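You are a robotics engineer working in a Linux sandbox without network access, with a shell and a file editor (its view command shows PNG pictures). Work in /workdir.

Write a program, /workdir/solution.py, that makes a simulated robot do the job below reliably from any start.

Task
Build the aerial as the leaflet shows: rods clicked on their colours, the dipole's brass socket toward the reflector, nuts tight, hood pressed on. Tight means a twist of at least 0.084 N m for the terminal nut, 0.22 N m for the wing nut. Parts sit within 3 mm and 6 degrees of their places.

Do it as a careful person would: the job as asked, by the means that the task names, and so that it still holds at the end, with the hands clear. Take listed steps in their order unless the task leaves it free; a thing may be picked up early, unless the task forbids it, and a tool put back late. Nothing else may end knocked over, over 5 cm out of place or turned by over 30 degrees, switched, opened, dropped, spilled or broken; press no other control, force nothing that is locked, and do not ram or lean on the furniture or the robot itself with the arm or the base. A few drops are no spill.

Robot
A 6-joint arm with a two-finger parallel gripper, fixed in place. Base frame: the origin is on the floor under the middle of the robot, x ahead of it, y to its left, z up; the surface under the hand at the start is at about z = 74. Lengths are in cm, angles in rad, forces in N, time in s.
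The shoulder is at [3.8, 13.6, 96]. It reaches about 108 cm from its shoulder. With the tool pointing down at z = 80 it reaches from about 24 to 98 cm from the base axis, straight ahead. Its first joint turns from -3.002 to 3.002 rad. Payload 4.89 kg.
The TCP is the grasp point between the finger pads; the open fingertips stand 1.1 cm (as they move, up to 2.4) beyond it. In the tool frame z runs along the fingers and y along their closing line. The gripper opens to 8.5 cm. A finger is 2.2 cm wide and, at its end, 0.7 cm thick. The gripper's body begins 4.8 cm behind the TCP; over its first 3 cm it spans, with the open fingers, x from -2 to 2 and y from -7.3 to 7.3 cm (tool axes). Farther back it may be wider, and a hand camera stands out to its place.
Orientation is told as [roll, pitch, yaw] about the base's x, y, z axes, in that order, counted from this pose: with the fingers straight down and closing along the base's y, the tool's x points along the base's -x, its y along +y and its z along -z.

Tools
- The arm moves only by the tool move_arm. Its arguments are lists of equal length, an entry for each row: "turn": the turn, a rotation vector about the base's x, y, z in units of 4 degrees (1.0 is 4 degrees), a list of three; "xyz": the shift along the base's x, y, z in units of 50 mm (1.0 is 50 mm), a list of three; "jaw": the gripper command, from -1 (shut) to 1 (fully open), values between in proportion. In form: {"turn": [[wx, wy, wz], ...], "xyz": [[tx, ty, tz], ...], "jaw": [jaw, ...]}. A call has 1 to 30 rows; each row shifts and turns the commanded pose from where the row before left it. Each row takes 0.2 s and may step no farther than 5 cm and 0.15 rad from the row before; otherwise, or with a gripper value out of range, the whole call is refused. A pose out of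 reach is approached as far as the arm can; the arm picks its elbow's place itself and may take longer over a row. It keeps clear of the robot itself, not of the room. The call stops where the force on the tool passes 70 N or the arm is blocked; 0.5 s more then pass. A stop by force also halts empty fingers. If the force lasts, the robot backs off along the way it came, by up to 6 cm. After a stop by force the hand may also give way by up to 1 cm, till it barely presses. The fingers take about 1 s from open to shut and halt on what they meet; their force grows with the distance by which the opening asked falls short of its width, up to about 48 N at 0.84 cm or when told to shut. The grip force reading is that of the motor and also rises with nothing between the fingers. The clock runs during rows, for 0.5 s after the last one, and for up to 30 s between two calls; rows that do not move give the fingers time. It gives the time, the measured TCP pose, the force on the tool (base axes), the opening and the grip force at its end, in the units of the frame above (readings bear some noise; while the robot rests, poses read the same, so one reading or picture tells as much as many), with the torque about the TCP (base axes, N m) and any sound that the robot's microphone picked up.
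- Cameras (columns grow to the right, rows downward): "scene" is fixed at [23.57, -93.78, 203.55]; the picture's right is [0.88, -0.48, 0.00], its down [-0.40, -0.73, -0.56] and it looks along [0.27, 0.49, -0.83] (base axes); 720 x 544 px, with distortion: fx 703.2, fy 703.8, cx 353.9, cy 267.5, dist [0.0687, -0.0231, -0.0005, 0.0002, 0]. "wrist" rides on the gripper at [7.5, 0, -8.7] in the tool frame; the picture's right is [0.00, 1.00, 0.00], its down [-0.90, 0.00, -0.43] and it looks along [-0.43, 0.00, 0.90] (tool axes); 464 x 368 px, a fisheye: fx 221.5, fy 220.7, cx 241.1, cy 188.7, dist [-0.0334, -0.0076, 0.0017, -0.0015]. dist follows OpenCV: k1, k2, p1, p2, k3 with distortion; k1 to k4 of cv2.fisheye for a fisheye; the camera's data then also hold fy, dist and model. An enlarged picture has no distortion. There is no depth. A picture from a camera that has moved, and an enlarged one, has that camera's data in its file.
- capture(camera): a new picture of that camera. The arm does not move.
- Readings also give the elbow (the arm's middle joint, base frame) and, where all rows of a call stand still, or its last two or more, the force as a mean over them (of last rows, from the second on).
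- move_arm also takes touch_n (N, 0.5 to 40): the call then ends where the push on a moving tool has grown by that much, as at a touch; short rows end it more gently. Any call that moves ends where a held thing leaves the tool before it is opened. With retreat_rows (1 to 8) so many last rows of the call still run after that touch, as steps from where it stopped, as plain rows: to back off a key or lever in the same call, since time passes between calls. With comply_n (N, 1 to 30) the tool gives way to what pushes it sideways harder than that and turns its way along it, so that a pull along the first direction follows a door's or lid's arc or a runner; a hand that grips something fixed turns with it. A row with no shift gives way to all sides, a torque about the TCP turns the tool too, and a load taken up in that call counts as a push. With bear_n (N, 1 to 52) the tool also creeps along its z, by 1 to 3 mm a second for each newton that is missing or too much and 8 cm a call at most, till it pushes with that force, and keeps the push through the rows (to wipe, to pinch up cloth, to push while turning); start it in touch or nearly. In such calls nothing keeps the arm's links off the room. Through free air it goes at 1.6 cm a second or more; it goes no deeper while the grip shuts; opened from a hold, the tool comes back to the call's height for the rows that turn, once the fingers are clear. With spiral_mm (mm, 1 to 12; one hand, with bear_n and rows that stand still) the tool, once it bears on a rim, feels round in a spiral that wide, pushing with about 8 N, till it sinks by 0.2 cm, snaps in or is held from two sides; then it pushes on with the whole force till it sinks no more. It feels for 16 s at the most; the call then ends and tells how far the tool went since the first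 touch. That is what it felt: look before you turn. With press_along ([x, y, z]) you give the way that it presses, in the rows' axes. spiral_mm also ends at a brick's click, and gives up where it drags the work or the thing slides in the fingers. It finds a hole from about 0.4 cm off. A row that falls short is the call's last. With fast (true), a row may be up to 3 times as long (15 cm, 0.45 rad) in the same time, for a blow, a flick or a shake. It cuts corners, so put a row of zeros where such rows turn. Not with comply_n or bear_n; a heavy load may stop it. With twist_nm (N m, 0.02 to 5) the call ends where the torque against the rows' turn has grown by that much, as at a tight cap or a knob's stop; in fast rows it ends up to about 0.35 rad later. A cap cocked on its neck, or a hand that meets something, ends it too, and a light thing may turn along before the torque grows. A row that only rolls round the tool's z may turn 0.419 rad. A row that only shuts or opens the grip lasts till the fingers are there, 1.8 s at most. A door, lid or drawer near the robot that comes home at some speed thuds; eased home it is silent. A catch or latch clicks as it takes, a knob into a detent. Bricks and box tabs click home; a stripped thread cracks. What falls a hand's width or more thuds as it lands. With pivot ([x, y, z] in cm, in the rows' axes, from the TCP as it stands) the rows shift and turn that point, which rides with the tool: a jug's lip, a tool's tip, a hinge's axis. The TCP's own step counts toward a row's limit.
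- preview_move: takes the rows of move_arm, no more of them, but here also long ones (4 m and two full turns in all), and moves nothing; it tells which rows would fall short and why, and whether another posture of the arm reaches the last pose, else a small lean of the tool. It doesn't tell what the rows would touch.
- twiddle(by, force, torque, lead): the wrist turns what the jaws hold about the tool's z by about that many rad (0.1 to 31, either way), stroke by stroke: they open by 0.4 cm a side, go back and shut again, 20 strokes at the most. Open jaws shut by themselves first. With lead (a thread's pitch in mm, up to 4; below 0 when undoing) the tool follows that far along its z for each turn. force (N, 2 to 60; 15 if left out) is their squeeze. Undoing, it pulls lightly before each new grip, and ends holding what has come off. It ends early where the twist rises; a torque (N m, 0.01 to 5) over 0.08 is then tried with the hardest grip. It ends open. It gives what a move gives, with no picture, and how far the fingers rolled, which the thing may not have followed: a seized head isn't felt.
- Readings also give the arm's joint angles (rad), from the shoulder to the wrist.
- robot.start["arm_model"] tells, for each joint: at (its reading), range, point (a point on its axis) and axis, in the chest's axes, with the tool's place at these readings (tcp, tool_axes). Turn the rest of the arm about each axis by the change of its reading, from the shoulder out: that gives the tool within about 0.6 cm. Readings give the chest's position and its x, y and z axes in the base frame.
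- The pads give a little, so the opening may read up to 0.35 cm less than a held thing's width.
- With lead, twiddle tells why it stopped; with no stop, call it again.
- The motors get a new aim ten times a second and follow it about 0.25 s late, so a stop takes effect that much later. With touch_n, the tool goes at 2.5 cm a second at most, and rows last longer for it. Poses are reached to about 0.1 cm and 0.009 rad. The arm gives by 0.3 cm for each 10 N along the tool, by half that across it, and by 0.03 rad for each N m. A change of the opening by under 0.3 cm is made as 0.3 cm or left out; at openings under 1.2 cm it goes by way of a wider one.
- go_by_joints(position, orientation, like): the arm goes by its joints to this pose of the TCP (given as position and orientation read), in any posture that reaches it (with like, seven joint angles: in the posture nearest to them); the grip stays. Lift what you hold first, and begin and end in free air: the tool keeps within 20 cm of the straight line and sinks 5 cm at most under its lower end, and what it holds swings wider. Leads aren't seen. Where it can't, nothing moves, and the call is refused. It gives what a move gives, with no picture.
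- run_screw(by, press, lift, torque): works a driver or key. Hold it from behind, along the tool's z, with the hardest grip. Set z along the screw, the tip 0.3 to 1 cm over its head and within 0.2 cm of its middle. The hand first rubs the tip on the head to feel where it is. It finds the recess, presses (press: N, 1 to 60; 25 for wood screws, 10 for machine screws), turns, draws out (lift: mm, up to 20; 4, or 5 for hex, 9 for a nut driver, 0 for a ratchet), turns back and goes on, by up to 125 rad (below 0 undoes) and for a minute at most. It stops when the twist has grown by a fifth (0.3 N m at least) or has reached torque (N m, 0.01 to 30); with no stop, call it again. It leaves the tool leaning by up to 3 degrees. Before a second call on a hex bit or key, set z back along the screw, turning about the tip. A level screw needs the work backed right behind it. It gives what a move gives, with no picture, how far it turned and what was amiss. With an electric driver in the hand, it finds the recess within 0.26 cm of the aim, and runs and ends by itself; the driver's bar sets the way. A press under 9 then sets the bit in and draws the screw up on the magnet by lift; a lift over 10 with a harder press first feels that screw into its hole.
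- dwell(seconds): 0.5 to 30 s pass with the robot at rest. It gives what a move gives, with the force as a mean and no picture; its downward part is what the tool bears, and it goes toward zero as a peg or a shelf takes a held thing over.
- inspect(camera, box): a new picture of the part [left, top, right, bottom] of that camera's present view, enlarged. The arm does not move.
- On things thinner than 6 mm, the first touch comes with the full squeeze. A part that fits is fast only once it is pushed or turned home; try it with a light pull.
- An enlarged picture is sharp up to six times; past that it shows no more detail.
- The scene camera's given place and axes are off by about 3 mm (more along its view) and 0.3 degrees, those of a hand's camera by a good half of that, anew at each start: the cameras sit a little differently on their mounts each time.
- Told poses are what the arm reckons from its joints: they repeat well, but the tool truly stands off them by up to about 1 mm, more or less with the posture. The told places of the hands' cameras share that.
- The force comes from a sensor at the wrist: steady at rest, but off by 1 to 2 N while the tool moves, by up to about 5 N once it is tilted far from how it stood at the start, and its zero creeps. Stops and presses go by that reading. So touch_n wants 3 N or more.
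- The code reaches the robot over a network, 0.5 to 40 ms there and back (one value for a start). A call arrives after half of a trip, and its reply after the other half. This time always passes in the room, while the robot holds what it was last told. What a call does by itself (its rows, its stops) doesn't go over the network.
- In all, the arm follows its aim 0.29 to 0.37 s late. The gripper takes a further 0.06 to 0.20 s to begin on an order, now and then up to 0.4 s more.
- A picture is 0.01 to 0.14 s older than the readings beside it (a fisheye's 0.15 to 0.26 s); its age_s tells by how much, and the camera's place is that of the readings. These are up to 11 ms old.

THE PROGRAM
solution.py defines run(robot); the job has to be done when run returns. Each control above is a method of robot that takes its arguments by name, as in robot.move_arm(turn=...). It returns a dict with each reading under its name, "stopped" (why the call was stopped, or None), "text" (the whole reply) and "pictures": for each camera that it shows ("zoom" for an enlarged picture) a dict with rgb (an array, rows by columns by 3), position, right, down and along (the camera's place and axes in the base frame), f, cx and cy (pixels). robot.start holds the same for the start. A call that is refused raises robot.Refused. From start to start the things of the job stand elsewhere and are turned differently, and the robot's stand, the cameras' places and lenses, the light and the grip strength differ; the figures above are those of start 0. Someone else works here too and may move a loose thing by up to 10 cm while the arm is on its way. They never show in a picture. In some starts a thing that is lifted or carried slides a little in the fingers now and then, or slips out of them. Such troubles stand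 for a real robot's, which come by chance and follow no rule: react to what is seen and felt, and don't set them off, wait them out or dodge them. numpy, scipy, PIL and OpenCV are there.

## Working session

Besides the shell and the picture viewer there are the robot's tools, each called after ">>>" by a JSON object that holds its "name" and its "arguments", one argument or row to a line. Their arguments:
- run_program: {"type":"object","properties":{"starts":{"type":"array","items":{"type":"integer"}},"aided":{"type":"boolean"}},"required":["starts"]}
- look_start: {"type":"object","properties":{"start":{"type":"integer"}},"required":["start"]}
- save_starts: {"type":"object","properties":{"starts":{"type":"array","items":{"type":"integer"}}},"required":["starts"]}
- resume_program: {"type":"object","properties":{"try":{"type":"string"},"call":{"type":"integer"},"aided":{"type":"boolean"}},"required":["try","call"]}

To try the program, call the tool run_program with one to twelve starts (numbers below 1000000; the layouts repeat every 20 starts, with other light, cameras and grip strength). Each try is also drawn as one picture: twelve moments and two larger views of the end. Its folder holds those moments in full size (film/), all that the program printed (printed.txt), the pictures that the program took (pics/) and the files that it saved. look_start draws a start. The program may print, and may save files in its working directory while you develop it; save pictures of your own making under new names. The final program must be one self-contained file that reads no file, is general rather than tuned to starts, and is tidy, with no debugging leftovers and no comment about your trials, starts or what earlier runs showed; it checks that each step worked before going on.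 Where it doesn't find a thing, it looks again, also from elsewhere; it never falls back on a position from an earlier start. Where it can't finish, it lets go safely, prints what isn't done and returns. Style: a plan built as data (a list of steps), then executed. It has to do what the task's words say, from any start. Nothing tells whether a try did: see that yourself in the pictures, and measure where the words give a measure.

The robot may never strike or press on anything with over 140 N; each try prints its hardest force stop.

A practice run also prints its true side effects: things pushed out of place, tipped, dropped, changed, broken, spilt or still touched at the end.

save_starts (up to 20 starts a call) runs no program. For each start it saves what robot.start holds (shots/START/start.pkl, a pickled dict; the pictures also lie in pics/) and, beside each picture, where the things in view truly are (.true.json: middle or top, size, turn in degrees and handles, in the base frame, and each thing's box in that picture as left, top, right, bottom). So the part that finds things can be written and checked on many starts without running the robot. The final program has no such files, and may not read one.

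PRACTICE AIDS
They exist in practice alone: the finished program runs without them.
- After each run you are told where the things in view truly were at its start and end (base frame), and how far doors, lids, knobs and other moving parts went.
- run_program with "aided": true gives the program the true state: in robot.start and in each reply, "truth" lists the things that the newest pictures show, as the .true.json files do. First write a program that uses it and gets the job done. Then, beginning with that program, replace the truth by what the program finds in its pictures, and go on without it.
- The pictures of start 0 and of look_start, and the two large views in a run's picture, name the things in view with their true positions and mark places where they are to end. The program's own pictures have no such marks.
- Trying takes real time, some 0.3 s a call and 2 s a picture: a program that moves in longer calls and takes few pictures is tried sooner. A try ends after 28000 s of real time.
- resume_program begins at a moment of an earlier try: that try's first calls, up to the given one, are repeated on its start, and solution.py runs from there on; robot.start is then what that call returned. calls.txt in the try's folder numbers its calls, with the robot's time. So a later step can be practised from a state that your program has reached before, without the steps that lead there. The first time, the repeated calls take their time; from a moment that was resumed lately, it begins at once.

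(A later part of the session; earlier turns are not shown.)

```bash
cd /workdir; cat src/30_arm.py src/40_motion.py
```

```text
# ---------------------------------------------------------------- the arm

FULL_OPENING = 8.53


def fingertip(opening):
    """How far the fingertips stand beyond the TCP at an opening."""
    return np.sqrt(5.715 ** 2 - (opening / 2 - 0.52) ** 2) - 3.275


class Setback(Exception):
    """Something did not go as planned; the step may be tried anew."""


class Arm:
    """Moves the tool and keeps track of its commanded pose (aim), its measured pose (tool) and its load."""

    def __init__(self, robot, room):
        self.robot, self.room = robot, room
        self.jaw, self.load, self.gripped, self.heard = 1.0, None, 0.0, ""
        self.note(robot.start)
        self.aim, self.trust = self.tool, 4

    def note(self, reply):
        self.reply = reply
        self.tool = pose(reply["position"], Rotation.from_euler("xyz", reply["orientation"]).as_matrix() @ TOOL_DOWN)
        self.opening = reply["opening"]
        self.force = np.array(reply["wrist_force"], float)
        self.torque = np.array(reply["moment"], float)
        self.heard += str(reply.get("heard", ""))

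    def rows(self, poses):
        before = np.concatenate([self.aim[None], poses[:-1]])
        turns = rotvec(poses[:, :3, :3] @ np.swapaxes(before[:, :3, :3], 1, 2))
        return dict(turn=(turns / np.radians(4)).tolist(), xyz=((poses - before)[:, :3, 3] / 5).tolist(),
                    jaw=[self.jaw] * len(poses))

    def move(self, *goals, step=4.5, swing=0.14, rest=0, loaded=False, **options):
        """Goes through the goals in straight lines; tells whether it got to the last."""
        poses = np.concatenate([line(a, b, step, swing) for a, b in zip((self.aim,) + goals, goals)]
                               + [goals[-1][None]] * rest)
        yields = "comply_n" in options or "bear_n" in options
        for first in range(0, len(poses), 30):
            part = poses[first:first + 30]
            self.note(self.robot.move_arm(**self.rows(part), **options))
            if self.reply["stopped"] or "out of reach" in self.reply["text"]:
                self.halted(np.concatenate([self.aim[None], part]), yields)
                return False
            self.aim = part[-1]
        if yields:
            self.aim, self.trust = self.tool, 0
        elif not loaded:
            self.reckon()
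        return True

    def travel(self, goal):
        """Goes to a pose by a free way, and comes to rest there."""
        for _ in range(3):
            width = self.opening if self.load else max(self.opening, (self.jaw + 1) * FULL_OPENING / 2)
            path = self.room.route(self.aim, goal, width, self.load)
            if path is None:
                raise Setback("there is no free way")
            arrived = self.move(*path, step=4.9, swing=0.149, rest=2)
            self.check_load()
            if arrived:
                return
            if not self.load:
                break
        raise Setback("the arm was stopped on its way")

    def check_load(self):
        """Makes sure that what was gripped is still between the fingers."""
        if self.load and self.reply["stopped"]:
            self.dwell()
        if self.load and self.opening < self.gripped - 0.2:
            thing, self.load = self.load.thing, None
            thing.pose = None
            raise Setback("the %s slipped out of the fingers" % thing.name)

    def halted(self, path, yields):
        """After a stop the commanded pose lies on the path, as far along as the tool got."""
        fine = np.concatenate([path[:1]] + [line(a, b, 0.02, 0.004) for a, b in zip(path, path[1:])])
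        off = np.linalg.norm((fine - self.tool)[:, :3] * [5, 5, 5, 1], axis=(1, 2))
        on_path = not yields and off.min() < 0.25
        self.aim, self.trust = (fine[off.argmin()], min(self.trust, 3)) if on_path else (self.tool, 0)

    def reckon(self):
        """In free air the tool stands at its aim on average, so each arrival corrects the aim a little."""
        distance, angle = gap(self.aim, self.tool)
        self.trust = 0 if distance > 0.25 or angle > 0.03 else self.trust
        share = max(1 / (self.trust + 1), 0.12)
        turn = rot(share * rotvec(self.tool[:3, :3] @ self.aim[:3, :3].T))
        self.aim = pose((self.aim + share * (self.tool - self.aim))[:3, 3], turn @ self.aim[:3, :3])
        self.trust += 1

    def set_jaws(self, opening, rows=2):
        self.jaw = float(np.clip(2 * opening / FULL_OPENING - 1, -1, 1))
        self.move(self.aim, rest=rows - 1, loaded=True)
        return self.opening

    def spread(self):
        """Has the fingers open wide during the next move, after rising to where there is room for that."""
        lifts = shifted(self.aim, np.array([0, 2, 4, 7, 11])[:, None] * Z)
        roomy = np.argmax(self.room.hand_gap(lifts, FULL_OPENING) > 1.0) if self.jaw < 1 else 0
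        if roomy:
            self.travel(lifts[roomy])
        self.jaw = 1.0

    def dwell(self, seconds=0.5):
        self.note(self.robot.dwell(seconds=seconds))

    def roll(self):
        """The reading of the arm's last joint."""
        return self.room.linkage.solve(self.aim)[0][5]

    def roll_by(self, angle, swing=0.41, **options):
        """Turns the tool about its own z, which drives a nut in if the angle is above zero."""
        return self.move(*(self.aim @ pose(axes=rot(share * angle * Z)) for share in (0.5, 1)), swing=swing, **options)


# ---------------------------------------------------------------- kinematics and free paths

class Linkage:
    """The arm's links, measured from the arm model of the start."""

    def __init__(self, start):
        model = start["arm_model"]
        points, axes = np.array(model["point"]) + start["chest position"], np.array(model["axis"])
        side = axes[1]
        self.base = points[0]
        self.upper, self.fore = (np.linalg.norm(np.cross(points[i] - points[j], side)) for i, j in ((3, 1), (4, 3)))
        self.offsets = (points[[1, 3, 5]] - self.base) @ side
        self.wrist = abs((points[6] - points[4]) @ axes[5])
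        self.hand = (np.array(model["tcp"]) - model["point"][5]) @ axes[6]
        self.limits = np.array(model["range"])[[0, 1, 3, 4, 5, 6]] + [0.17, -0.17]

    def solve(self, T):
        """For tool poses: joint angles, whether they are in reach, and the places of shoulder, elbow and wrists."""
        z = T[..., :3, 2]
        centre = T[..., :3, 3] - self.hand * z
        d = centre - self.base
        q1 = np.arctan2(d[..., 1], d[..., 0]) - np.arcsin(np.clip(self.offsets[2] / np.hypot(d[..., 0], d[..., 1]), -1, 1))
        out = np.stack([np.cos(q1), np.sin(q1), 0 * q1], -1)
        side = np.cross(Z, out)
        link = unit(np.cross(z, side))
        inner = centre - self.wrist * link
        r, h = np.sum((inner - self.base) * out, -1), inner[..., 2] - self.base[2]
        bend = np.arccos(np.clip((r * r + h * h - self.upper ** 2 - self.fore ** 2) / (2 * self.upper * self.fore), -1, 1))
        q2 = np.arctan2(r, h) - np.arctan2(self.fore * np.sin(bend), self.upper + self.fore * np.cos(bend))
        dip = np.arctan2(-link[..., 2], np.sum(link * out, -1))
        x = T[..., :3, 0]
        q = np.stack([q1, q2, bend, q2 + bend - dip, np.arccos(np.clip(np.sum(z * side, -1), -1, 1)),
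                      np.arctan2(-np.sum(x * np.cross(z, link), -1), -np.sum(x * link, -1))], -1)
        fine = ((q > self.limits[:, 0]) & (q < self.limits[:, 1])).all(-1) & (np.sin(q[..., 4]) > 0.35) & (r > 12)
        elbow = self.base + self.upper * (np.sin(q2)[..., None] * out + np.cos(q2)[..., None] * Z)
        places = [self.base + self.offsets[0] * side, elbow + self.offsets[0] * side, elbow + self.offsets[1] * side,
                  inner + (self.offsets[1] - self.offsets[2]) * side, inner, centre]
        return q, fine, np.stack(places, -2)

    def sweep(self, A, B):
        """Poses from A to B that swing round the base, with the last joint going the way that its range allows."""
        ends = np.array([A, B])
        q = self.solve(ends)[0]
        d = ends[:, :3, 3] - self.base
        keys = np.c_[np.arctan2(d[:, 1], d[:, 0]), np.hypot(d[:, 0], d[:, 1]), d[:, 2],
                     q[:, 0], q[:, 1] + q[:, 2] - q[:, 3], q[:, 4:]]
        change = np.abs(keys[1] - keys[0])
        n = int(np.ceil(max(np.linalg.norm(change[:3] * [keys[:, 1].max(), 1, 1]) / 4.2,
                            np.linalg.norm([keys[1, 3] - keys[0, 3] - keys[1, 6] + keys[0, 6], *change[4:6]]) / 0.125, 1)))
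        azimuth, radius, height, q1, dip, q5, q6 = np.linspace(keys[0], keys[1], n + 1).T[..., None]
        axes = rot(q1 * Z) @ rot(dip * Y) @ rot((np.pi / 2 - q5) * X) @ TOOL_DOWN @ rot(q6 * Z)
        path = pose(self.base + np.c_[radius * np.cos(azimuth), radius * np.sin(azimuth), height], axes)
        path[-1] = B
        return path[1:]

    def balls(self, places):
        """Centres of balls of radius ARM_RADIUS that cover the links."""
        link = unit(places[..., 5, :] - places[..., 4, :])
        joins = [(1, 2, 0.0), (1, 2, 1.0), (0, 1, 0.6), (4, 5, 0.0), (4, 5, 0.5), (4, 5, 1.0), (3, 4, -0.15), (3, 4, 0.5)]
        joins += [(2, 3, share) for share in np.linspace(0.15, 1, 8)]
        centres = [places[..., a, :] * (1 - share) + places[..., b, :] * share for a, b, share in joins]
        return np.stack(centres + [places[..., 4, :] - 2 * link], -2)


ARM_RADIUS = 5.6


def hand_balls(opening):
    """Rows of place and radius, in the tool's frame, of points and balls that cover the hand."""
    tip, y = fingertip(opening), opening / 2
    knee = np.array([5.5 + 0.13 * y, -6.3 - 0.55 * y])
    side = [(x, y + dy, tip - dz, 0) for x in np.linspace(-1.1, 1.1, 5) for dy in (0, 0.7) for dz in (0, 0.5, 1, 1.6, 2.3, 3, 3.8)]
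    side += [(x, y + 0.9, tip - dz, 0.4) for x in both(0.4) for dz in (1.05, 1.8, 2.6, 3.4)]
    side += [(x, y + dy, tip - dz, 0.75) for x in both(0.7) for dy, dz in ((0.8, 4.5), (1.7, 4.7), (2.5, 5.1))]
    side += [(x, *p, 0.85) for x in both(0.6) for p in np.linspace((y + 2.5, tip - 5.1), knee, 5)[1:]]
    side += [(x, *p, 0.8) for x in both(1.2) for p in np.linspace((y + 0.8, tip - 4.5), (1.3, -7.7), 5)[1:]]
    side += [(0, 2.3, -8.3, 2.0), (0, 1.2, -6.8, 2.0), (-4.2, 1.2, -9.2, 1.35), (-4.2, 1.2, -11.2, 1.35)]
    middle = [(0, 0, z, 4.2) for z in (-13.5, -17, -20.5)] + [(*(2.9 * n[:2]), -10.8, 1.0) for n in ring(1, 9, 12)]
    middle += [(8.2, 0, -10.15, 2.15), (5.3, 0, -11.4, 1.0)]
    return np.concatenate([side, np.array(side) * [1, -1, 1, 1], middle])


class Thing:
    """A thing on the bench: its kind, its pose (None while unknown) and whether it is built in."""

    def __init__(self, name, kind=None):
        self.name, self.kind = name, kind or name
        self.shape = SHAPES[self.kind]
        self.pose, self.built = None, False
        self.missed = []

    def guesses(self):
        return [] if self.pose is None else [self.pose]

    def lose(self):
        """Notes that the thing is not to be found where it was thought to be."""
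        self.missed.append(self.middle())
        self.pose = None

    def possible(self, places):
        """Which places are not among the last ones where a close look found nothing."""
        return np.all([np.linalg.norm(places - miss, axis=-1) > 3 for miss in self.missed[-2:]] + [np.ones(len(places))], 0)

    def middle(self):
        return at(self.pose, self.shape.middle)

    def distance(self, points, within, T=None):
        """Distances of points from the thing, cut off at within."""
        local = carry(inv(self.pose if T is None else T), points)
        within = np.broadcast_to(np.asarray(within, float), len(local))
        near = np.flatnonzero(np.maximum.reduce([*np.maximum(self.shape.low - local, local - self.shape.high).T]) < within)
        result = within.copy()
        for first in range(0, len(near), 4000):
            some = near[first:first + 4000]
            result[some] = np.minimum(self.shape.distances(local[some]).min(0), within[some])
        return result


Load = namedtuple("Load", "thing hold")


class Room:
    """The things on the bench, and the room that they leave for the arm."""

    FAR = 3.0

    def __init__(self, linkage, things):
        self.linkage, self.things = linkage, things
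        self.bench = Thing("bench")

    def others(self, *skip):
        return [t for t in self.things.values() if t.pose is not None and t not in skip]

    def inland(self, points):
        """How far inside the bench's outline points lie."""
        return (BENCH_HALF - np.abs(carry(inv(self.bench.pose), points)[..., :2])).min(-1)

    def open_bench(self, points):
        """Which points lie over the bench and clear of the leaflet."""
        leaflet = self.things["leaflet"]
        if leaflet.pose is None:
            return self.inland(points) > -2
        beside = np.abs(carry(inv(leaflet.pose), points)[..., :2]) > leaflet.shape.high[:2] + 1.0
        return (self.inland(points) > -2) & beside.any(-1)

    def off_site(self, points):
        """How far points lie outside the part of the bench that the finished aerial covers."""
        x, y, _ = np.moveaxis(carry(inv(self.things["jig"].pose), points), -1, 0)
        return np.maximum(np.abs(x - 10) - 21, np.abs(y) - (10.5 - 0.13 * x))

    def clearance(self, points, radii=0.0, skip=(), bench=True):
        """The least gap, for each set of balls, to the bench, the things on it and the walls round it."""
        flat = points.reshape(-1, 3)
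        radii = np.broadcast_to(radii, points.shape[:-1]).ravel()
        gaps = np.minimum(flat[:, 2] - BENCH_Z - radii, self.FAR) if bench else np.full(len(flat), self.FAR)
        reach = radii.max() + self.FAR
        low, high = np.array([(column.min() - reach, column.max() + reach) for column in flat.T]).T
        for thing in self.others(*skip):
            corners = carry(thing.pose, thing.shape.hull)
            if (corners.min(0) < high).all() and (corners.max(0) > low).all():
                gaps = np.minimum(gaps, thing.distance(flat, radii + self.FAR) - radii)
        along, back, _ = carry(inv(self.bench.pose), flat).T
        gaps = np.minimum(gaps, np.minimum(BENCH_HALF[0] + 5 - np.abs(along), BENCH_HALF[1] - back) - radii)
        return gaps.reshape(points.shape[:-1]).min(-1)

    def hand_gap(self, tools, opening, skip=(), bench=True):
        balls = hand_balls(opening)
        return self.clearance(carry(tools, balls[:, :3]), balls[:, 3], skip, bench)

    def arm_gap(self, tools):
        """The links' least gap to the room and to the hand; below zero out of reach."""
        _, fine, places = self.linkage.solve(tools)
        balls = self.linkage.balls(places)
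        camera = at(tools, (8.2, 0, -10.15))[..., None, :]
        own = np.linalg.norm(balls - camera, axis=-1).min(-1) - ARM_RADIUS - 2.2
        stand = np.linalg.norm((tools[..., :3, 3] - self.linkage.base)[..., :2], axis=-1) - 22
        return np.where(fine, np.minimum(np.minimum(own, stand), self.clearance(balls, ARM_RADIUS)), -9.0)

    def gap(self, tools, opening, load=None):
        """The least gap of arm, hand and load at each tool pose."""
        skip = (load.thing,) if load else ()
        gaps = np.minimum(self.arm_gap(tools), self.hand_gap(tools, opening, skip))
        if load:
            gaps = np.minimum(gaps, self.clearance(carry(tools @ load.hold, load.thing.shape.outline), 0.0, skip))
        return gaps

    def passable(self, path, opening, load, margin):
        """Whether a path keeps the margin; near its ends it may be as tight as they are."""
        fine = np.concatenate([path[:1]] + [line(a, b, 1.2, 0.1) for a, b in zip(path, path[1:])])
        if not self.linkage.solve(fine[1:])[1].all():
            return False
        gaps = self.gap(fine, opening, load)
        steps = np.diff(fine[:, :3] * [12, 12, 12, 1], axis=0)
        steps[:, 2, 3] = 0
        run = np.r_[0, np.cumsum(np.linalg.norm(steps, axis=(1, 2)))]
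        first, last = np.minimum(gaps[[0, -1]] - 0.15, 0.25)
        return bool((gaps >= np.minimum(margin, np.minimum(first + 0.3 * run, last + 0.3 * (run[-1] - run))))[1:].all())

    def raised(self, T, height, opening, load):
        """T lifted till hand and load are that high above the bench, and drawn in where the reach ends."""
        balls = hand_balls(opening)
        lowest = (carry(T, balls[:, :3])[:, 2] - balls[:, 3]).min()
        if load:
            lowest = min(lowest, carry(T @ load.hold, load.thing.shape.hull)[:, 2].min())
        inward = unit((self.linkage.base - T[:3, 3]) * [1, 1, 0])
        tries = shifted(T, max(BENCH_Z + height - lowest, 0) * Z + np.array([0, 2, 4, 7, 11, 16, 22])[:, None] * inward)
        return tries[np.argmax(self.arm_gap(tries) > 1.5)]

    def route(self, A, B, opening, load=None):
        """A free path from A to B, or None."""
        for height, inner in ((0, False), (5, False), (11, False), (16, False), (16, True), (22, True), (30, False), (30, True)):
            up, down = (self.raised(T, height, opening, load) for T in (A, B))
            stops = [up, down]
            if inner:
                stops[1:1] = [shifted(T, unit((self.linkage.base - T[:3, 3]) * [1, 1, 0])
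                                      * max(np.linalg.norm((T[:3, 3] - self.linkage.base)[:2]) - 45, 0)) for T in stops]
            legs = [line(A, up, 4.2, 1)] if gap(A, up)[0] > 0.01 else []
            legs += [self.linkage.sweep(a, b) for a, b in zip(stops, stops[1:])]
            legs += [line(down, B, 4.2, 1)] if gap(down, B)[0] > 0.01 else []
            path = np.concatenate([A[None]] + legs)
            if self.passable(path, opening, load, 2.0):
                return path[1:]
        return None
```

```bash
cd /workdir; cat src/65_planning.py src/70_handling.py
```

```text
# ---------------------------------------------------------------- grips and moves

Pinch = namedtuple("Pinch", "frame half cost")
Grips = namedtuple("Grips", "tool width cost")
Move = namedtuple("Move", "hold width way_in way_out target")

PAD = 1.1
SPARE = 1.0
DROP = 0.15
LEAST_TIPS = {"nut": 0.72}


def flat_pinch(axis, xs, ys, zs, cost=0.0):
    """A block of a thing that the pads may squeeze along an axis."""
    spans, axes = np.array([xs, ys, zs], float), rot(swing_onto(Y, axis))
    return [Pinch(pose(spans.mean(1), axes), np.abs((spans[:, 1] - spans[:, 0]) / 2 @ axes), cost)]


def tube_pinches(x, z, ys, ways, cost):
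    """Ways to squeeze a tube that runs along y, on either side of the thing's middle."""
    return [Pinch(pose((x, s * np.mean(ys), z), rot(angle * Y) @ rot(np.pi / 2 * Z)), np.array([np.ptp(ys) / 2, 0.3, 0.05]), cost)
            for s in both(1) for angle in np.arange(ways) * np.pi / ways]


def pinches_of(kind):
    if kind.endswith("rod"):
        return (flat_pinch(X, both(1.0), both(1.1), (0.1, 1.65)) + flat_pinch(Y, both(0.85), both(1.26), (-1.05, 1.65))
                + flat_pinch(Z, both(0.85), both(1.1), (-1.2, 1.8), 0.3) + tube_pinches(0, 1.2, (1.5, 6.2), 2, 0.8))
    return {
        "reflector": flat_pinch(X, both(0.9), both(11.8), (0.05, 0.75)) + flat_pinch(Z, both(0.85), both(11.8), (0, 0.8), 0.3),
        "wing nut": flat_pinch(Y, both(0.2), both(0.69), (0.05, 0.75)) + flat_pinch(X, both(1.85), both(0.18), (1.35, 1.45), 0.3)
        + flat_pinch(Z, both(1.0), both(0.15), (0, 1.68), 0.5),
        "dipole": flat_pinch(X, both(2.1), both(3.5), (0.1, 1.45)) + flat_pinch(Y, both(1.9), both(3.7), (0.1, 1.45), 0.4)
        + [p for ys in ((-9, -4), (4, 9)) for p in flat_pinch(X, both(1.8), ys, (0.85, 0.95), 0.3)]
        + [p for x in both(1.5) for p in tube_pinches(x, 0.9, (4, 9), 6, 0.8)],
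        "balun": flat_pinch(X, both(0.9), both(0.45), (0.3, 1.1)) + flat_pinch(Y, both(0.7), both(0.65), (0.3, 1.1))
        + flat_pinch(X, both(1.2), both(2.8), (0, 0.16), 1.0),
        "nut": flat_pinch(Y, both(0.15), both(0.66), (0.05, 1.65)) + flat_pinch(Z, both(0.45), both(0.45), (0, 1.7), 0.6),
        "hood": flat_pinch(X, both(2.1), both(3.6), (0.9, 2.8)) + flat_pinch(Y, both(2.0), both(3.7), (0.9, 2.8), 0.3)
        + flat_pinch(Z, both(2.0), both(3.6), (0, 2.9), 0.8),
    }[kind]


def pinch_grips(shape, pinch):
    """Grips on a pinch from all round its axis. Dear are those that cover little of it, barely reach it or lie off the middle."""
    width = 2 * pinch.half[1]
    patch = np.array([(x, 0, z) for x in spread(pinch.half[0], 0.2 if pinch.half[0] > 0.3 else 0.1) for z in spread(pinch.half[2], 0.1)])
    body = carry(inv(pinch.frame), np.concatenate([shape.outline, shape.skin[:, :3]]))
    beside = body[np.abs(np.abs(body[:, 1]) - width / 2 - 1.0) < 0.92]
    tools, covers, costs = [], [], []
    for axes in rot(np.radians(np.arange(0, 360, 5.0))[:, None] * Y):
        (x, _, z), (bx, _, bz) = (patch @ axes).T, (beside @ axes).T
        sides = np.linspace(-1, 1, 11 if pinch.cost > 0.7 else 31) * (x.max() + 0.9)
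        ends = z.min() + np.arange(0.2, min(np.ptp(z) + 0.9, 3), 0.2 if x.max() > 2 else 0.1)
        side, end = np.array(list(itertools.product(sides, ends))).T[..., None]
        inside = np.minimum(PAD - np.abs(x - side), end - z)
        depth, covered = inside.max(-1), np.clip(inside / 0.45, 0, 1)
        free = (np.maximum(np.abs(bx - side) - PAD, bz - end).min(-1, initial=1) > 0.2) & (depth > 0.19)
        middles = carry(pinch.frame, covered @ patch / np.maximum(covered.sum(-1, keepdims=True), 1e-6))[free]
        tools.append((pinch.frame @ pose(np.c_[side, 0 * side, end - fingertip(width)] @ axes.T, axes))[free])
        covers.append(covered.sum(-1)[free])
        costs.append(0.08 * np.linalg.norm(middles - shape.middle, axis=-1) + 0.1 / (np.minimum(depth[free], 0.6) - 0.12) - 0.2)
    tools, covers, costs = map(np.concatenate, (tools, covers, costs))
    shares = np.minimum(covers / np.minimum(covers.max(), 110), 1)
    keep = shares > 0.025
    tools = np.concatenate([tools[keep], tools[keep] @ pose(axes=rot(np.pi * Z))])
    return Grips(tools, np.full(len(tools), width), np.tile(pinch.cost + costs[keep] - 0.6 * np.log(shares[keep]), 2))


@functools.cache
def grips_of(kind):
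    """All grips on a kind of thing, with the tool's pose in the thing's frame."""
    return Grips(*map(np.concatenate, zip(*(pinch_grips(SHAPES[kind], pinch) for pinch in pinches_of(kind)))))


def twins(kind, T):
    """The poses in which a thing is the same as in T."""
    count = {"nut": 12, "dipole": 1}.get(kind, 2)
    return T @ pose(axes=rot(np.arange(count)[:, None] * 2 * np.pi / count * Z))


def spare(width):
    """The opening with which the fingers go round a thing of this width."""
    return min(width + SPARE, FULL_OPENING)


def tightness(gaps, least):
    """A cost that grows as a gap shrinks, and has no bound below the least."""
    return np.where(gaps < least, np.inf, 0.12 / np.maximum(gaps, least))


def by_width(widths, function):
    """Gathers function(which, width) over the sets of grips that have the same width."""
    result = np.zeros(len(widths))
    for width in np.unique(widths):
        result[widths == width] = function(widths == width, width)
    return result


def headroom(tools, widths):
    """How far hands stay above the bench, open or shut."""
    def lowest_ball(which, width):
        balls = np.concatenate([hand_balls(width), hand_balls(spare(width))])
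        balls = balls[ConvexHull(balls[:, :3] * (1 + 0.05 * balls[:, 3:])).vertices]
        return (tools[which, 2, :3] @ balls[:, :3].T - balls[:, 3]).min(-1) + tools[which, 2, 3] - BENCH_Z
    return by_width(widths, lowest_ball)


def lean_cost(tools):
    upright = -tools[:, 2, 2]
    return np.where(upright > 0.35, 0.4 * (1 - upright) + 3 * np.maximum(0.6 - upright, 0), np.inf)


def bench_cost(T, grips):
    """The cost of the hand's lean and of its nearness to the bench, for each grip on a thing in a pose."""
    costs = lean_cost(T[:3, :3] @ grips.tool[:, :3, :3])
    some = np.isfinite(costs)
    costs[some] += 0.3 * tightness(headroom(T @ grips.tool[some], grips.width[some]) + 0.1, 0.08)
    return costs


@functools.cache
def landings_of(kind):
    """The axes with which a thing may be let go on the bench; a wing nut, which would roll on its hub, is left to tip over."""
    return rot(np.array([0, 0.5, -0.5, 1.9, -1.9, 2.09, -2.09, np.pi])[:, None] * X) if kind == "wing nut" else rests_of(kind)


def landing_cost(kind, landing, grips):
    return bench_cost(laid(SHAPES[kind], np.zeros(3), landings_of(kind)[landing], DROP), grips)


@functools.cache
def righting_grips(kind, landing):
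    """The best grips that stand a thing up after a landing: one for each side that the camera may be on."""
    grips, rest = grips_of(kind), max(rests_of(kind), key=lambda axes: axes[2] @ landings_of(kind)[landing][2])
    lying = laid(SHAPES[kind], np.zeros(3), rest)
    standing = np.flatnonzero(landings_of(kind)[:, 2, 2] > 0.8)
    costs = grips.cost + bench_cost(lying, grips) + np.min([landing_cost(kind, i, grips) for i in standing], 0)
    sides = (lying[:3, :3] @ grips.tool[:, :3, 0].T)[::2].sum(0) > 0
    best = [np.flatnonzero(sides == side)[costs[sides == side].argmin()] for side in (False, True)]
    return [(grips.tool[i], grips.width[i], costs[i]) for i in best if np.isfinite(costs[i])]


class Planner:
    """Chooses how to grip a thing, how to get it out, and where to put it down if it can't go straight to its seat."""

    def __init__(self, room):
        self.room = room
        self.dice = np.random.default_rng(2)

    def reach_cost(self, tools):
        """The cost of the arm's posture at each tool pose and a little above it."""
        angles, fine, _ = self.room.linkage.solve(tools)
        fine &= self.room.linkage.solve(shifted(tools, 5 * Z))[1]
        return np.where(fine, 0.02 * angles[:, 5] ** 2 + 0.3 * (1 - np.sin(angles[:, 4])), np.inf)

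    def room_cost(self, tools, widths, thing):
        """The cost of the gaps that open hands and the arm keep at these tool poses."""
        skip = (thing,)
        gaps = by_width(widths, lambda which, width: np.minimum(
            self.room.hand_gap(tools[which], spare(width), skip, bench=False),
            self.room.hand_gap(tools[which], width, skip, bench=False)))
        return tightness(gaps, 0.13) + tightness(self.room.arm_gap(tools) - 1.0, 0.2)

    def shortlist(self, costs, count):
        """The cheapest entries and a sample of the dearer ones."""
        finite = np.flatnonzero(np.isfinite(costs))
        return finite[np.argsort(costs[finite] - 0.25 * self.dice.gumbel(size=len(finite)))[:count]]

    def reachable(self, thing):
        """The grips that the arm can bring to a thing without touching the bench, with the thing's pose for each."""
        grips = grips_of(thing.kind)
        poses = twins(thing.kind, thing.pose)[:6 if thing.kind == "nut" else 1]
        costs = np.array([grips.cost + bench_cost(T, grips) for T in poses])
        which, index = np.nonzero(np.isfinite(costs))
        tools = poses[which] @ grips.tool[index]
        return tools, Grips(grips.tool[index], grips.width[index], costs[which, index] + self.reach_cost(tools))

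    def ways_out(self, thing):
        """Lists of shifts that get a thing clear, so that it can rise freely after the last; short ones come first."""
        skip, along = (thing,), unit(thing.pose[:3, 1] * [1, 1, 0])
        directions = [along, -along, *ring(1, 9, 12)]
        ways = [[3 * Z]] + [[3 * unit(Z + 0.6 * d)] for d in directions]
        ways += [[lift * Z, lift * Z + length * d] for length in (2, 4, 7, 10, 14, 19) for lift in (0.6, 1.3) for d in directions]
        outline, found = carry(thing.pose, thing.shape.outline), []
        for way in ways:
            shifts, run = self.along(way + [way[-1] + 10 * Z])
            gaps = self.room.clearance(outline + shifts[:, None], 0.0, skip)
            if (gaps >= np.minimum(min(gaps[0], 0) - 0.1 + 0.2 * run, 0.5)).all():
                found.append(way)
            if len(found) >= 14:
                break
        return found

    @staticmethod
    def along(way):
        """Closely spaced shifts along a list of shifts, and the length gone at each."""
        stops = [np.zeros(3)] + list(way)
        shifts = np.concatenate([stops[:1]] + [np.linspace(a, b, 2 + int(np.linalg.norm(b - a) / 0.7))[1:]
                                               for a, b in zip(stops, stops[1:])])
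        return shifts, np.r_[0, np.cumsum(np.linalg.norm(np.diff(shifts, axis=0), axis=1))]

    def clear_way(self, tool, opening, ways, skip):
        """The tool poses of the first of these lists of shifts that the hand can follow and rise from; None if none."""
        for way in ways:
            tools = shifted(tool, self.along(way + [way[-1] + 3 * Z])[0])
            gaps = np.minimum(self.room.hand_gap(tools, opening, skip), self.room.arm_gap(tools) - 0.8)
            if gaps[1:].min() >= np.clip(gaps[0] - 0.3, 0.02, 0.25):
                return shifted(tool, np.array(way))
        return None

    def way_in(self, tool, width):
        """Where the open hand starts from to get to a grip, or goes to when it leaves it."""
        ways = [[length * unit(share * Z - (1 - share) * tool[:3, 2])] for length in (3.5, 7, 12) for share in (0, 0.5, 1)]
        return self.clear_way(tool, spare(width), ways, ())

    def complete(self, thing, tools, grips, target_for, limit=np.inf):
        """The cheapest of these grips for which there are ways in and out and a target."""
        some = self.shortlist(np.where(grips.cost < limit, grips.cost, np.inf), 1500)
        if not len(some):
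            return None
        costs = grips.cost[some] + self.room_cost(tools[some], grips.width[some], thing)
        costs[costs > limit] = np.inf
        ranked = [i for i in np.r_[np.argsort(costs)[:8], self.shortlist(costs, 50)] if np.isfinite(costs[i])]
        ways = self.ways_out(thing) if ranked else []
        for i in some[ranked] if ways else []:
            load, width = Load(thing, inv(grips.tool[i])), grips.width[i]
            way_in = self.way_in(tools[i], width)
            way_out = None if way_in is None else self.clear_way(tools[i], width, ways, (thing,))
            target = None if way_out is None else target_for(load, width, way_out[-1])
            if target is not None:
                self.cost = costs[some == i][0]
                return Move(load.hold, width, [way_in[0], tools[i]], list(way_out), target)
        return None

    def to_seat(self, thing, seat):
        """A move that takes a thing in an upright hand to its seat; None if there is none."""
        tools, grips = self.reachable(thing)
        grips = grips._replace(cost=grips.cost + np.hypot(*grips.tool[:, :2, 3].T) * (4 if thing.kind.endswith("nut") else 0.15))
        suited = (grips.tool[:, 2, 2] < -0.9999) & (grips.tool[:, 2, 3] - fingertip(grips.width) > LEAST_TIPS.get(thing.kind, -9))
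        keep = self.shortlist(np.where(suited, grips.cost, np.inf), 60 if thing.kind == "nut" else 400)
        tools, grips = tools[keep], Grips(*(column[keep] for column in grips))
        if not len(keep):
            return None
        seats = twins(thing.kind, seat)
        costs = np.array([self.reach_cost(T @ grips.tool) + self.room_cost(T @ grips.tool, grips.width, thing) for T in seats])

        def best_seat(load, width, start):
            i = np.abs(grips.tool - inv(load.hold)).sum((1, 2)).argmin()
            T = seats[costs[:, i].argmin()]
            return T if self.room.route(start, shifted(T @ grips.tool[i], 3 * Z), width, load) is not None else None
        return self.complete(thing, tools, grips._replace(cost=grips.cost + costs.min(0)), best_seat)

    def to_bench(self, thing, limit=np.inf):
        """A move that puts a thing on a bare spot, as nearly upright as a grip within the limit of cost allows; else None."""
        tools, grips = self.reachable(thing)
        ups = landings_of(thing.kind)[:, 2, 2]
        all_costs = np.array([grips.cost + landing_cost(thing.kind, i, grips) for i in range(len(ups))])
        for landing in np.argsort(all_costs.min(1, initial=9) - 2 * ups - 20 * np.digitize(ups, (-0.8, 0.8))):
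            costs = all_costs[landing]
            spots = functools.cache(lambda: self.spots(thing, landing))
            move = self.complete(thing, tools, grips._replace(cost=costs), lambda *held: self.best_spot(*spots(), *held), limit)
            if move is not None:
                return move
        return None if limit == np.inf else self.to_bench(thing)

    def spot_for(self, load, tool, width):
        """A bare spot for what the hand holds, with the landing that is nearest to how it hangs; None if there is none."""
        load.thing.pose = tool @ load.hold
        landing = np.argmax(landings_of(load.thing.kind)[:, 2] @ load.thing.pose[2, :3])
        return self.best_spot(*self.spots(load.thing, landing), load, width, tool)

    def spots(self, thing, landing):
        """Poses on the bench for a landing, and their costs: cheap is what is roomy, near by and handy for the next grip."""
        room, base, shape = self.room, self.room.linkage.base, thing.shape
        places = carry(room.bench.pose, [(x, y, 0) for x in spread(BENCH_HALF[0], 3) for y in spread(BENCH_HALF[1], 3)])
        radii = np.linalg.norm((places - base)[:, :2], axis=1)
        places = places[(radii > 34) & (radii < 78) & (room.inland(places) > 7)]
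        axes = rot(spread(np.pi, np.pi / 6)[:, None] * Z) @ landings_of(thing.kind)[landing]
        poses = laid(shape, np.repeat(places, len(axes), 0), np.tile(axes, (len(places), 1, 1)))
        marks = carry(poses, shape.middle + np.linspace(-1, 1, 5)[:, None] * shape.high[1] * Y).reshape(-1, 3)
        free = np.min([t.distance(marks, 12) for t in room.others(thing)] + [room.off_site(marks) + 2, room.inland(marks) + 2], 0)
        middles = at(poses, shape.middle)
        costs = 20 * tightness(free.reshape(-1, 5).min(-1) - 2.5, 1.5) + 0.012 * np.linalg.norm(middles - thing.middle(), axis=1)
        costs += np.square((np.linalg.norm((middles - base)[:, :2], axis=1) - 56) / 35)
        some = self.shortlist(costs, 700)
        poses, costs = poses[some], costs[some]
        onward = [cost + self.reach_cost(poses @ tool) + 6 * self.room_cost(poses @ tool, np.full(len(some), width), thing)
                  for tool, width, cost in righting_grips(thing.kind, landing) if len(some)]
        return poses, costs + (np.min(onward, 0) if onward else 0)

    def best_spot(self, poses, costs, load, width, start):
        tools = poses @ inv(load.hold)
        costs = costs + self.reach_cost(tools)
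        some = self.shortlist(costs, 150)
        if not len(some):
            return None
        costs = costs[some] + 6 * self.room_cost(tools[some], np.full(len(some), width), load.thing)
        for i in some[np.argsort(costs)[:min(np.isfinite(costs).sum(), 4)]]:
            if self.room.route(start, shifted(tools[i], 2 * Z), width, load) is not None:
                return poses[i]
        return None

    def in_the_way(self, thing):
        """A loose part whose removal would let a thing be moved; None if there is none."""
        near = [t for t in self.room.others(thing) if not t.built and t.kind not in FLAT]
        outline = carry(thing.pose, thing.shape.outline)
        near = sorted((t for t in near if t.distance(outline, 9).min() < 8), key=lambda t: t.distance(outline, 9).min())[:3]
        for group in [[t] for t in near] + [near] * (len(near) > 1):
            rest = copy.copy(self.room)
            rest.things = {name: t for name, t in self.room.things.items() if t not in group}
            if Planner(rest).to_bench(thing) is not None:
                return group[0]
        return None
# ---------------------------------------------------------------- picking up and putting down

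SQUEEZE = {"hood": 0.4}


class Hands:
    """Picks things up, carries them and puts them down."""

    def __init__(self, arm, eyes, planner):
        self.arm, self.eyes, self.planner = arm, eyes, planner

    def pick(self, thing, move):
        arm = self.arm
        arm.set_jaws(spare(move.width), 1)
        arm.travel(move.way_in[0])
        if not self.eyes.still_there(thing):
            raise Setback("the %s has moved" % thing.name)
        grip = move.way_in[1]
        arm.move(shifted(grip, unit((move.way_in[0] - grip)[:3, 3])), grip, step=0.5, touch_n=5, rest=1)
        if gap(arm.tool, grip)[0] > 0.3:
            arm.move(move.way_in[0])
            raise Setback("the fingers met something on their way to the %s" % thing.name)
        arm.gripped = arm.set_jaws(move.width - SQUEEZE.get(thing.kind, 0.9), 3)
        if not -0.38 < arm.gripped - move.width < 0.25:
            arm.set_jaws(spare(move.width))
            arm.move(move.way_in[0])
            raise Setback("the fingers did not close on the %s as they should" % thing.name)
        arm.load = Load(thing, shifted(move.hold, at(inv(arm.tool), grip[:3, 3]) * [1, 0, 1]))
        arm.move(*move.way_out, step=1.5)
        arm.check_load()

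    def tool_for(self, T, height=0.0):
        """The tool's pose that has the load this high above a pose."""
        return shifted(T @ inv(self.arm.load.hold), height * Z)

    def hover(self, T, height):
        """Carries the load to this high above a pose, and makes up for how it has slid."""
        self.arm.travel(self.tool_for(T, height + 1.0))
        self.arm.load = self.arm.load._replace(hold=self.eyes.in_hand(*self.arm.load))
        self.arm.move(self.tool_for(T, height))
        self.arm.check_load()

    def let_go(self, T=None):
        """Opens the fingers, leaving the load where it is or where it will settle, and draws back."""
        arm = self.arm
        thing, hold = arm.load
        thing.pose, arm.load = arm.tool @ hold if T is None else T, None
        arm.set_jaws(spare(arm.gripped + 0.1), 3)
        way = self.planner.way_in(arm.aim, arm.gripped + 0.1)
        arm.move(shifted(arm.aim, -3.5 * arm.aim[:3, 2]) if way is None else way[0], step=1.2)

    def put_down(self, T):
        self.hover(T, 0.8)
        self.arm.move(self.tool_for(T, -0.12), step=0.12, touch_n=3)
        self.arm.check_load()
        self.let_go(T)

    def free(self):
        """Puts down on a bare spot whatever the hand still holds."""
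        arm = self.arm
        if arm.load:
            arm.move(shifted(arm.aim, 3.5 * Z), step=1.0)
            arm.check_load()
            spot = self.planner.spot_for(arm.load, arm.aim, arm.opening)
            if spot is None:
                raise Setback("there is no room for the %s" % arm.load.thing.name)
            arm.travel(self.tool_for(spot, 2.0))
            arm.move(self.tool_for(spot, -1.0), step=0.15, touch_n=3)
            self.let_go()

    def put_aside(self, thing, limit=2.1, depth=0):
        """Moves a thing to a bare spot, and before it any loose part that is in its way."""
        move = self.planner.to_bench(thing, limit)
        if move is not None:
            self.pick(thing, move)
            return self.put_down(move.target)
        hindrance = self.planner.in_the_way(thing) if depth < 2 else None
        if hindrance is None:
            raise Setback("there is no way to grip the %s" % thing.name)
        self.eyes.locate(hindrance)
        return self.put_aside(hindrance, limit, depth + 1)

    def fetch(self, thing, seat):
        """Takes a thing in a grip that suits its seat, first standing it up if need be; returns the seat turned to suit."""
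        for attempt in range(6):
            self.eyes.locate(thing)
            move = self.planner.to_seat(thing, seat)
            if move is not None:
                self.pick(thing, move)
                return move.target
            self.put_aside(thing, 2.1 + 0.5 * attempt)
        raise Setback("the %s won't stand up" % thing.name)
```

```bash
cd /workdir; cat src/80_building.py src/90_plan.py; cat dev/full.py dev/harness.py dev/mk.sh dev/l.sh dev/two.sh
```

```text
# ---------------------------------------------------------------- building

THINGS = [*FLAT, "dipole", *(colour + " rod" for colour in ROD_LENGTHS), "reflector", "hood", "balun",
          "first nut", "second nut", "wing nut"]

# How high above its seat each part first meets the aerial, and below what height it is caught there.
HEIGHTS = {"reflector": (1.8, 0.4), "wing nut": (1.0, 0.85), "dipole": (1.2, 0.6), "balun": (1.05, 0.4), "nut": (0.9, 0.82),
           "hood": (2.3, 0.42), **{colour + " rod": (1.2, 0.6) for colour in ROD_LENGTHS}}

# How the fingers drive a nut: the height of their tips above its seat, their opening while they drive and while they go
# back, the play before the nut follows, and the twist to reach (N m). They work the wing nut as a fork round its hub.
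Drive = namedtuple("Drive", "tips shut loose play twist")
DRIVES = {"wing nut": Drive(0.37, 1.7, 4.7, 0.49, 0.33), "nut": Drive(1.32, 0.4, 2.3, 1.2, 0.11)}
STROKE_END, ROLL_END = 1.9, 2.75
HARDEST_PRESS = 56


class Builder:
    """The steps of the job. Each checks its result, and raises Setback if it has to be tried anew."""

    def __init__(self, robot):
        kinds = {"first nut": "nut", "second nut": "nut"}
        self.things = {name: Thing(name, kinds.get(name)) for name in THINGS}
        self.room = Room(Linkage(robot.start), self.things)
        self.arm = Arm(robot, self.room)
        self.eyes, self.planner = Eyes(robot, self.arm, self.room), Planner(self.room)
        self.hands = Hands(self.arm, self.eyes, self.planner)

    def seat_of(self, part):
        return self.things["jig"].pose @ pose(SEATS[part.name])

    def find(self, jig):
        """Surveys the bench and measures the jig."""
        views = self.eyes.begin()
        if jig.pose is None or self.things["leaflet"].pose is None:
            raise Setback("the jig or the leaflet is not to be seen")
        self.eyes.calibrate(views)
        jig.built = True
        for name in SEATS:
            if self.things[name].pose is None or self.things[name].shape.radius < 2.5:
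                self.eyes.locate(self.things[name])

    def clear(self, jig):
        """Takes away the parts that the aerial would cover."""
        for name in list(SEATS)[1:]:
            part = self.things[name]
            for _ in range(3):
                if part.pose is not None and self.room.off_site(carry(part.pose, part.shape.outline)).min() < 1:
                    self.eyes.locate(part)
                    self.hands.put_aside(part)

    def height(self, seat):
        """How high the load stands above a seat."""
        return (self.arm.tool @ self.arm.load.hold - seat)[2, 3]

    def bring(self, part):
        """Fetches a part and lets it down on its seat till it is caught there; returns the seat turned to suit."""
        arm, (entry, caught) = self.arm, HEIGHTS[part.kind]
        seat = self.hands.fetch(part, self.seat_of(part))
        self.hands.hover(seat, entry + 0.4)
        arm.move(self.hands.tool_for(seat, -0.05), step=0.2, touch_n=4, loaded=True)
        arm.check_load()
        if self.height(seat) > caught:
            arm.move(arm.aim, rest=9, bear_n=8, spiral_mm=4)
            arm.check_load()
        if self.height(seat) > caught:
            raise Setback("the %s does not go onto its seat" % part.name)
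        return seat

    def lay_on(self, part):
        """Leaves a part lying in its seat."""
        self.hands.let_go(self.bring(part))
        if not self.eyes.still_there(part):
            raise Setback("the %s does not stay in its seat" % part.name)
        part.built = True

    def click_on(self, part):
        """Lays a part in its seat and presses on its middle with the shut fingers, harder and harder till it snaps."""
        arm = self.arm
        if not part.built:
            arm.heard = ""
            self.lay_on(part)
        above = pose(part.pose[:3, 3] + (part.shape.high[2] + fingertip(0) + 1.0) * Z, arm.aim[:3, :3])
        arm.set_jaws(0)
        arm.travel(above)
        arm.move(shifted(above, -2.4 * Z), step=0.2, touch_n=3, loaded=True)
        for _ in range(14):
            if "snap" not in arm.heard and arm.force[2] < HARDEST_PRESS:
                arm.move(shifted(arm.aim, -0.2 * Z), rest=1, loaded=True)
        arm.move(shifted(above, 1.5 * Z), step=1.5)
        if "snap" not in arm.heard:
            part.built = False
            raise Setback("the %s does not click" % part.name)

    def start_thread(self, nut):
        """Sets a nut on its stud and turns it under a light push till the thread holds against a light pull."""
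        arm = self.arm
        seat = self.bring(nut)
        for _ in range(3):
            arm.roll_by(min(STROKE_END - 2.2 - arm.roll(), 0), 0.2, loaded=True)
            arm.roll_by(2.2, 0.15, bear_n=4)
            bearing = arm.tool
            arm.move(shifted(bearing, 0.5 * Z), step=0.17, rest=1, loaded=True)
            arm.check_load()
            held = arm.tool[2, 3] - bearing[2, 3] < 0.18
            arm.move(shifted(bearing, 0.1 * Z), step=0.2, loaded=True)
            if held:
                nut.pose, nut.built, arm.load = pose(seat[:3, 3], (bearing @ arm.load.hold)[:3, :3]), True, None
                return
        raise Setback("the thread does not take the %s" % nut.name)

    def stroke(self, nut, centre, twists):
        """Takes a nut afresh and turns it, in small steps once it binds; adds the twist of each such step to the list."""
        arm, drive = self.arm, DRIVES[nut.kind]
        arm.set_jaws(drive.loose)
        arm.move(pose(centre, arm.aim[:3, :3]))
        square = arm.roll() - np.arctan2(*(inv(nut.pose) @ arm.aim)[:2, 1])
        arm.roll_by((square + ROLL_END) % np.pi - ROLL_END - arm.roll(), rest=2)
        zero = arm.torque[2]
        arm.set_jaws(drive.shut)
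        binds = (max(twists) > 0.6 * drive.twist
                 or not arm.roll_by(STROKE_END - arm.roll(), twist_nm=0.7 * drive.twist, loaded=True)
                 or arm.torque[2] - zero > 0.6 * drive.twist)
        while binds and arm.roll() < ROLL_END and sorted(twists)[-3] < drive.twist:
            arm.move(pose(centre, arm.aim[:3, :3] @ rot(0.1 * Z)), rest=1, loaded=True)
            twists.append(arm.torque[2] - zero)
        nut.pose = pose(nut.pose[:3, 3], rot(drive.play * Z) @ arm.aim[:3, :3] @ TOOL_DOWN)

    def tighten(self, nut):
        """Drives a nut down till three readings show it tight."""
        arm, drive = self.arm, DRIVES[nut.kind]
        centre, twists = np.r_[arm.tool[:2, 3], nut.pose[2, 3] + drive.tips + fingertip(drive.shut)], [0.0] * 3
        for _ in range(20):
            if sorted(twists)[-3] < drive.twist:
                self.stroke(nut, centre, twists)
        arm.set_jaws(drive.loose)
        arm.move(shifted(arm.aim, 3.5 * Z), step=1.2)
        if sorted(twists)[-3] < drive.twist:
            raise Setback("the %s does not come tight" % nut.name)

    def withdraw(self, jig):
        self.arm.spread()
        self.arm.travel(self.room.raised(self.arm.aim, 22, FULL_OPENING, None))
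# ---------------------------------------------------------------- the plan

PLAN_OF_WORK = [
    (Builder.find, "jig"),
    (Builder.clear, "jig"),
    (Builder.lay_on, "reflector"),
    (Builder.start_thread, "wing nut"),
    (Builder.tighten, "wing nut"),
    (Builder.click_on, "dipole"),
    (Builder.lay_on, "balun"),
    (Builder.start_thread, "first nut"),
    (Builder.tighten, "first nut"),
    (Builder.start_thread, "second nut"),
    (Builder.tighten, "second nut"),
    (Builder.click_on, "hood"),
    *((Builder.click_on, colour + " rod") for colour in ROD_LENGTHS),
    (Builder.withdraw, "jig"),
]
ATTEMPTS = 8


def attempt(robot, builder, action, name):
    """Carries out a step, trying anew after a setback; tells whether it was done."""
    for _ in range(ATTEMPTS):
        try:
            builder.hands.free()
            action(builder, builder.things[name])
            return True
        except (Setback, robot.Refused) as trouble:
            print("%s, %s: %s" % (action.__name__, name, trouble))
    return False


def run(robot):
    builder = Builder(robot)
    for index, (action, name) in enumerate(PLAN_OF_WORK):
        if not attempt(robot, builder, action, name):
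            print("Not done:", "; ".join("%s, %s" % (a.__name__, n) for a, n in PLAN_OF_WORK[index:-1]))
            attempt(robot, builder, *PLAN_OF_WORK[-1])
            return
    print("The aerial is built.")
def script(B):
    t0=time.process_time()
    for i,(action,name) in enumerate(PLAN_OF_WORK):
        if i<getattr(B,'step',0): continue
        ok=attempt(ROBOT,B,action,name); B.step=i+1; save(B,'%02d'%i); log('=== done',ok,action.__name__,name,'t',B.arm.reply.get('t'),'cpu %d'%(time.process_time()-t0))
        if not ok: say('FAILED',action.__name__,name); return
    say('BUILT')


# ======================= development harness (not part of the solution)
import pickle,base64,zlib,time,traceback
def f2(x,n=2): return '['+' '.join('%.*f'%(n,v) for v in np.ravel(x))+']'
def lean(T): return np.degrees(np.arccos(np.clip(-T[2,2],-1,1)))
def tilt_of(T): return np.degrees(np.arccos(np.clip(T[2,2],-1,1)))
LOG=open('log.txt','w')
def log(*a): print('%4d'%ROBOT.n,*a,file=LOG,flush=True)
def say(*a): log(*a); print('%4d'%ROBOT.n,*a)
class Spy:
    def __init__(s,robot,n=0): s.r=robot; s.n=n; s.start=robot.start; s.Refused=robot.Refused; s.truth=[]; s.ops=s.op=[]
    def __getattr__(s,name):
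        f=getattr(s.r,name)
        def call(**k):
            r=f(**k); s.n+=1; s.ops=(s.ops+[r.get('opening')])[-4:]; s.op=s.ops; s.truth=r.get('truth') or s.truth
            o={a:b for a,b in k.items() if a not in('turn','xyz','jaw','camera','box')}
            t=r.get('text',''); extra=[l for l in t.split('\n') if any(w in l.lower() for w in('heard','sound','click','thud','crack','stopp','rolled','sank','sink','spiral','first touch','reach'))]
            if name!='inspect' and (o and o!={'touch_n':5} and 'twist_nm' not in o and name!='dwell' or r.get('stopped') or extra) and 'position' in r:
                log('   ',name,o,len(k.get('jaw',[])),'p',f2(r['position']),'F',f2(r['wrist_force'],1),'M',f2(r['moment']),'op',r['opening'],(r.get('stopped') or '').split(';')[0].replace('the force on the tool changed by as much as was asked','touch'),' | '.join(e for e in extra if not e.startswith('stopped'))[:400])
            return r
        return call
def trace(cls,name,show):
    f=getattr(cls,name)
    def g(s,*a,**k):
        pre=show(s,*a) if show else None
        r=f(s,*a,**k)
        if pre: pre(r)
        return r
    setattr(cls,name,g)
def rel(A,B,axes=np.eye(3),c=(0,0,0)): return f2((at(A,c)-at(B,c))@axes)+f2(np.degrees(rotvec(A[:3,:3]@B[:3,:3].T))@axes,1)
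NAMES={'reflector bar':'reflector','balun board':'balun','wing nut':'wing nut','folded dipole':'dipole','terminal nut':'nut','weather hood':'hood'}
def vs(t,T):
    c=[x for x in ROBOT.truth if 'size' in x and (NAMES.get(x['name'])==t.kind or x['name']=='director rod' and t.kind.endswith('rod') and abs(x['size'][1]-ROD_LENGTHS[t.kind[:-4]])<.1)]
    if not c or T is None: return ''
    m=at(T,t.shape.middle); x=min(c,key=lambda x:np.linalg.norm(m-x['centre'])); return 'ERR %s tilt %d/%d'%(f2(m-x['centre']),round(tilt_of(T)),x['tilt'])
trace(Eyes,'study',lambda s,t,*a:lambda r:log('study',t.name,r,*(() if t.pose is None else (f2(t.middle(),1),'tilt %d lift %.2f'%(tilt_of(t.pose),lowest(t.shape,t.pose)),vs(t,t.pose)))))
trace(Eyes,'identify',lambda s,*a:lambda r:log('identify missing',[n for n,t in s.room.things.items() if t.pose is None]))
trace(Eyes,'in_hand',lambda s,t,H:lambda r:log('  in_hand',t.name,'near',rel(s.last[0],s.arm.tool@H,s.arm.tool[:3,:3],t.shape.middle),'%.2f'%s.last[1],'far',rel(s.last[2],s.arm.tool@H,s.arm.tool[:3,:3],t.shape.middle),'%.2f'%s.last[3],vs(t,s.arm.tool@r)))
trace(Hands,'pick',lambda s,t,m:(log('pick',t.name,'w%.2f lean %d/%d'%(m.width,lean(m.way_in[1]),lean(m.target@inv(m.hold))),'hold',f2(at(m.hold,t.shape.middle)),'out',f2((m.way_out[-1]-m.way_in[1])[:3,3],1),'to',f2(m.target[:3,3],1),'tilt %d'%tilt_of(m.target)),lambda r:log('  gripped',s.arm.gripped))[1])
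trace(Builder,'stroke',lambda s,n,c,tw:(lambda k:lambda r:log('  stroke',n.name,f2(s.arm.tool[:3,3]-c),f2(s.arm.force,1),f2(tw[k:])))(len(tw)))
trace(Builder,'bring',lambda s,p:lambda r:log('  brought',p.name,f2(height(s,r))))
trace(Eyes,'still_there',lambda s,p:lambda r:r or log('  still_there',p.name,r))
_init=Setback.__init__
Setback.__init__=lambda s,*a:(say('SETBACK',*a,'op',ROBOT.op),_init(s,*a))[1]
def save(B,name):
    keep=B.arm.robot; B.arm.robot=B.eyes.robot=None
    th={n:dict(t.__dict__,shape=None) for n,t in B.things.items()}; a=dict(B.arm.__dict__,room=None,load=B.arm.load and (B.arm.load.thing.name,B.arm.load.hold),reply={k:v for k,v in B.arm.reply.items() if k!='pictures'})
    e=dict(B.eyes.__dict__,arm=None,room=None); e['lens']=dict(e['lens'],rgb=np.zeros(e['lens']['rgb'].shape,np.uint8))
    open('state_%s.txt'%name.replace(' ','_'),'wb').write(base64.b64encode(zlib.compress(pickle.dumps(dict(th=th,a=a,e=e,link=B.room.linkage.__dict__,bench=B.room.bench.pose,n=ROBOT.n,own={k:v for k,v in B.__dict__.items() if k not in('things','room','arm','eyes','planner','hands')})))))
    B.arm.robot=B.eyes.robot=keep
def restore(robot,blob):
    d=pickle.loads(zlib.decompress(base64.b64decode(blob))); B=Builder.__new__(Builder); robot.n=d['n']; B.__dict__.update(d['own'])
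    B.things={n:Thing(n,t['kind']) for n,t in d['th'].items()}
    for n,t in d['th'].items(): B.things[n].__dict__.update({k:v for k,v in t.items() if k!='shape'})
    L=Linkage.__new__(Linkage); L.__dict__.update(d['link']); B.room=Room(L,B.things); B.room.bench.pose=d['bench']
    B.arm=Arm.__new__(Arm); B.arm.heard=''; B.arm.__dict__.update(d['a'],robot=robot,room=B.room); l=B.arm.load; B.arm.load=l and Load(B.things[l[0]],l[1])
    B.eyes=Eyes.__new__(Eyes); B.eyes.__dict__.update(d['e'],robot=robot,arm=B.arm,room=B.room)
    B.planner=Planner(B.room); B.hands=Hands(B.arm,B.eyes,B.planner); return B
def run(robot):
    global ROBOT
    ROBOT=Spy(robot); B=restore(ROBOT,STATE) if STATE else Builder(ROBOT)
    script(B)
def retry(B,f,*a):
    for k in range(4):
        try: B.hands.free(); return f(*a)
        except Setback: pass
    raise RuntimeError('gave up')
def height(B,seat): return (B.arm.tool@B.arm.load.hold-seat)[:3,3]
def snap(B,p,r=3): B.eyes.view(p,r)
#!/bin/bash
# mk.sh script.py [state file]: builds a development solution.py; prints the call to resume from
cd /workdir; cat src/*.py dev/harness.py $1 > solution.py
if [ -n "$2" ]; then echo "STATE='$(cat $2)'" >> solution.py; python3 -c "
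import pickle,zlib,base64;print('resume at call',pickle.loads(zlib.decompress(base64.b64decode(open('$2').read())))['n'])"; else echo "STATE=None" >> solution.py; fi
python3 -m py_compile solution.py
#!/bin/bash
# l.sh [lines] [run]: tail of a run's log, without the routine put-down lines
R=${2:-$(ls -d /workdir/runs/* | tail -1)}; grep -v "{'touch_n': 3} 8 \|  gripped " $R/log.txt | tail -${1:-30} | cut -c1-${W:-230}
#!/bin/bash
# two.sh script runs... : halves on two cpus
S=$1; shift; A=("$@"); n=$(( (${#A[@]}+1)/2 ))
timeout 560 python3 $S "${A[@]:0:$n}" > tmp/a.txt 2>&1 &
timeout 560 python3 $S "${A[@]:$n}" > tmp/b.txt 2>&1; wait; cat tmp/a.txt tmp/b.txt
```

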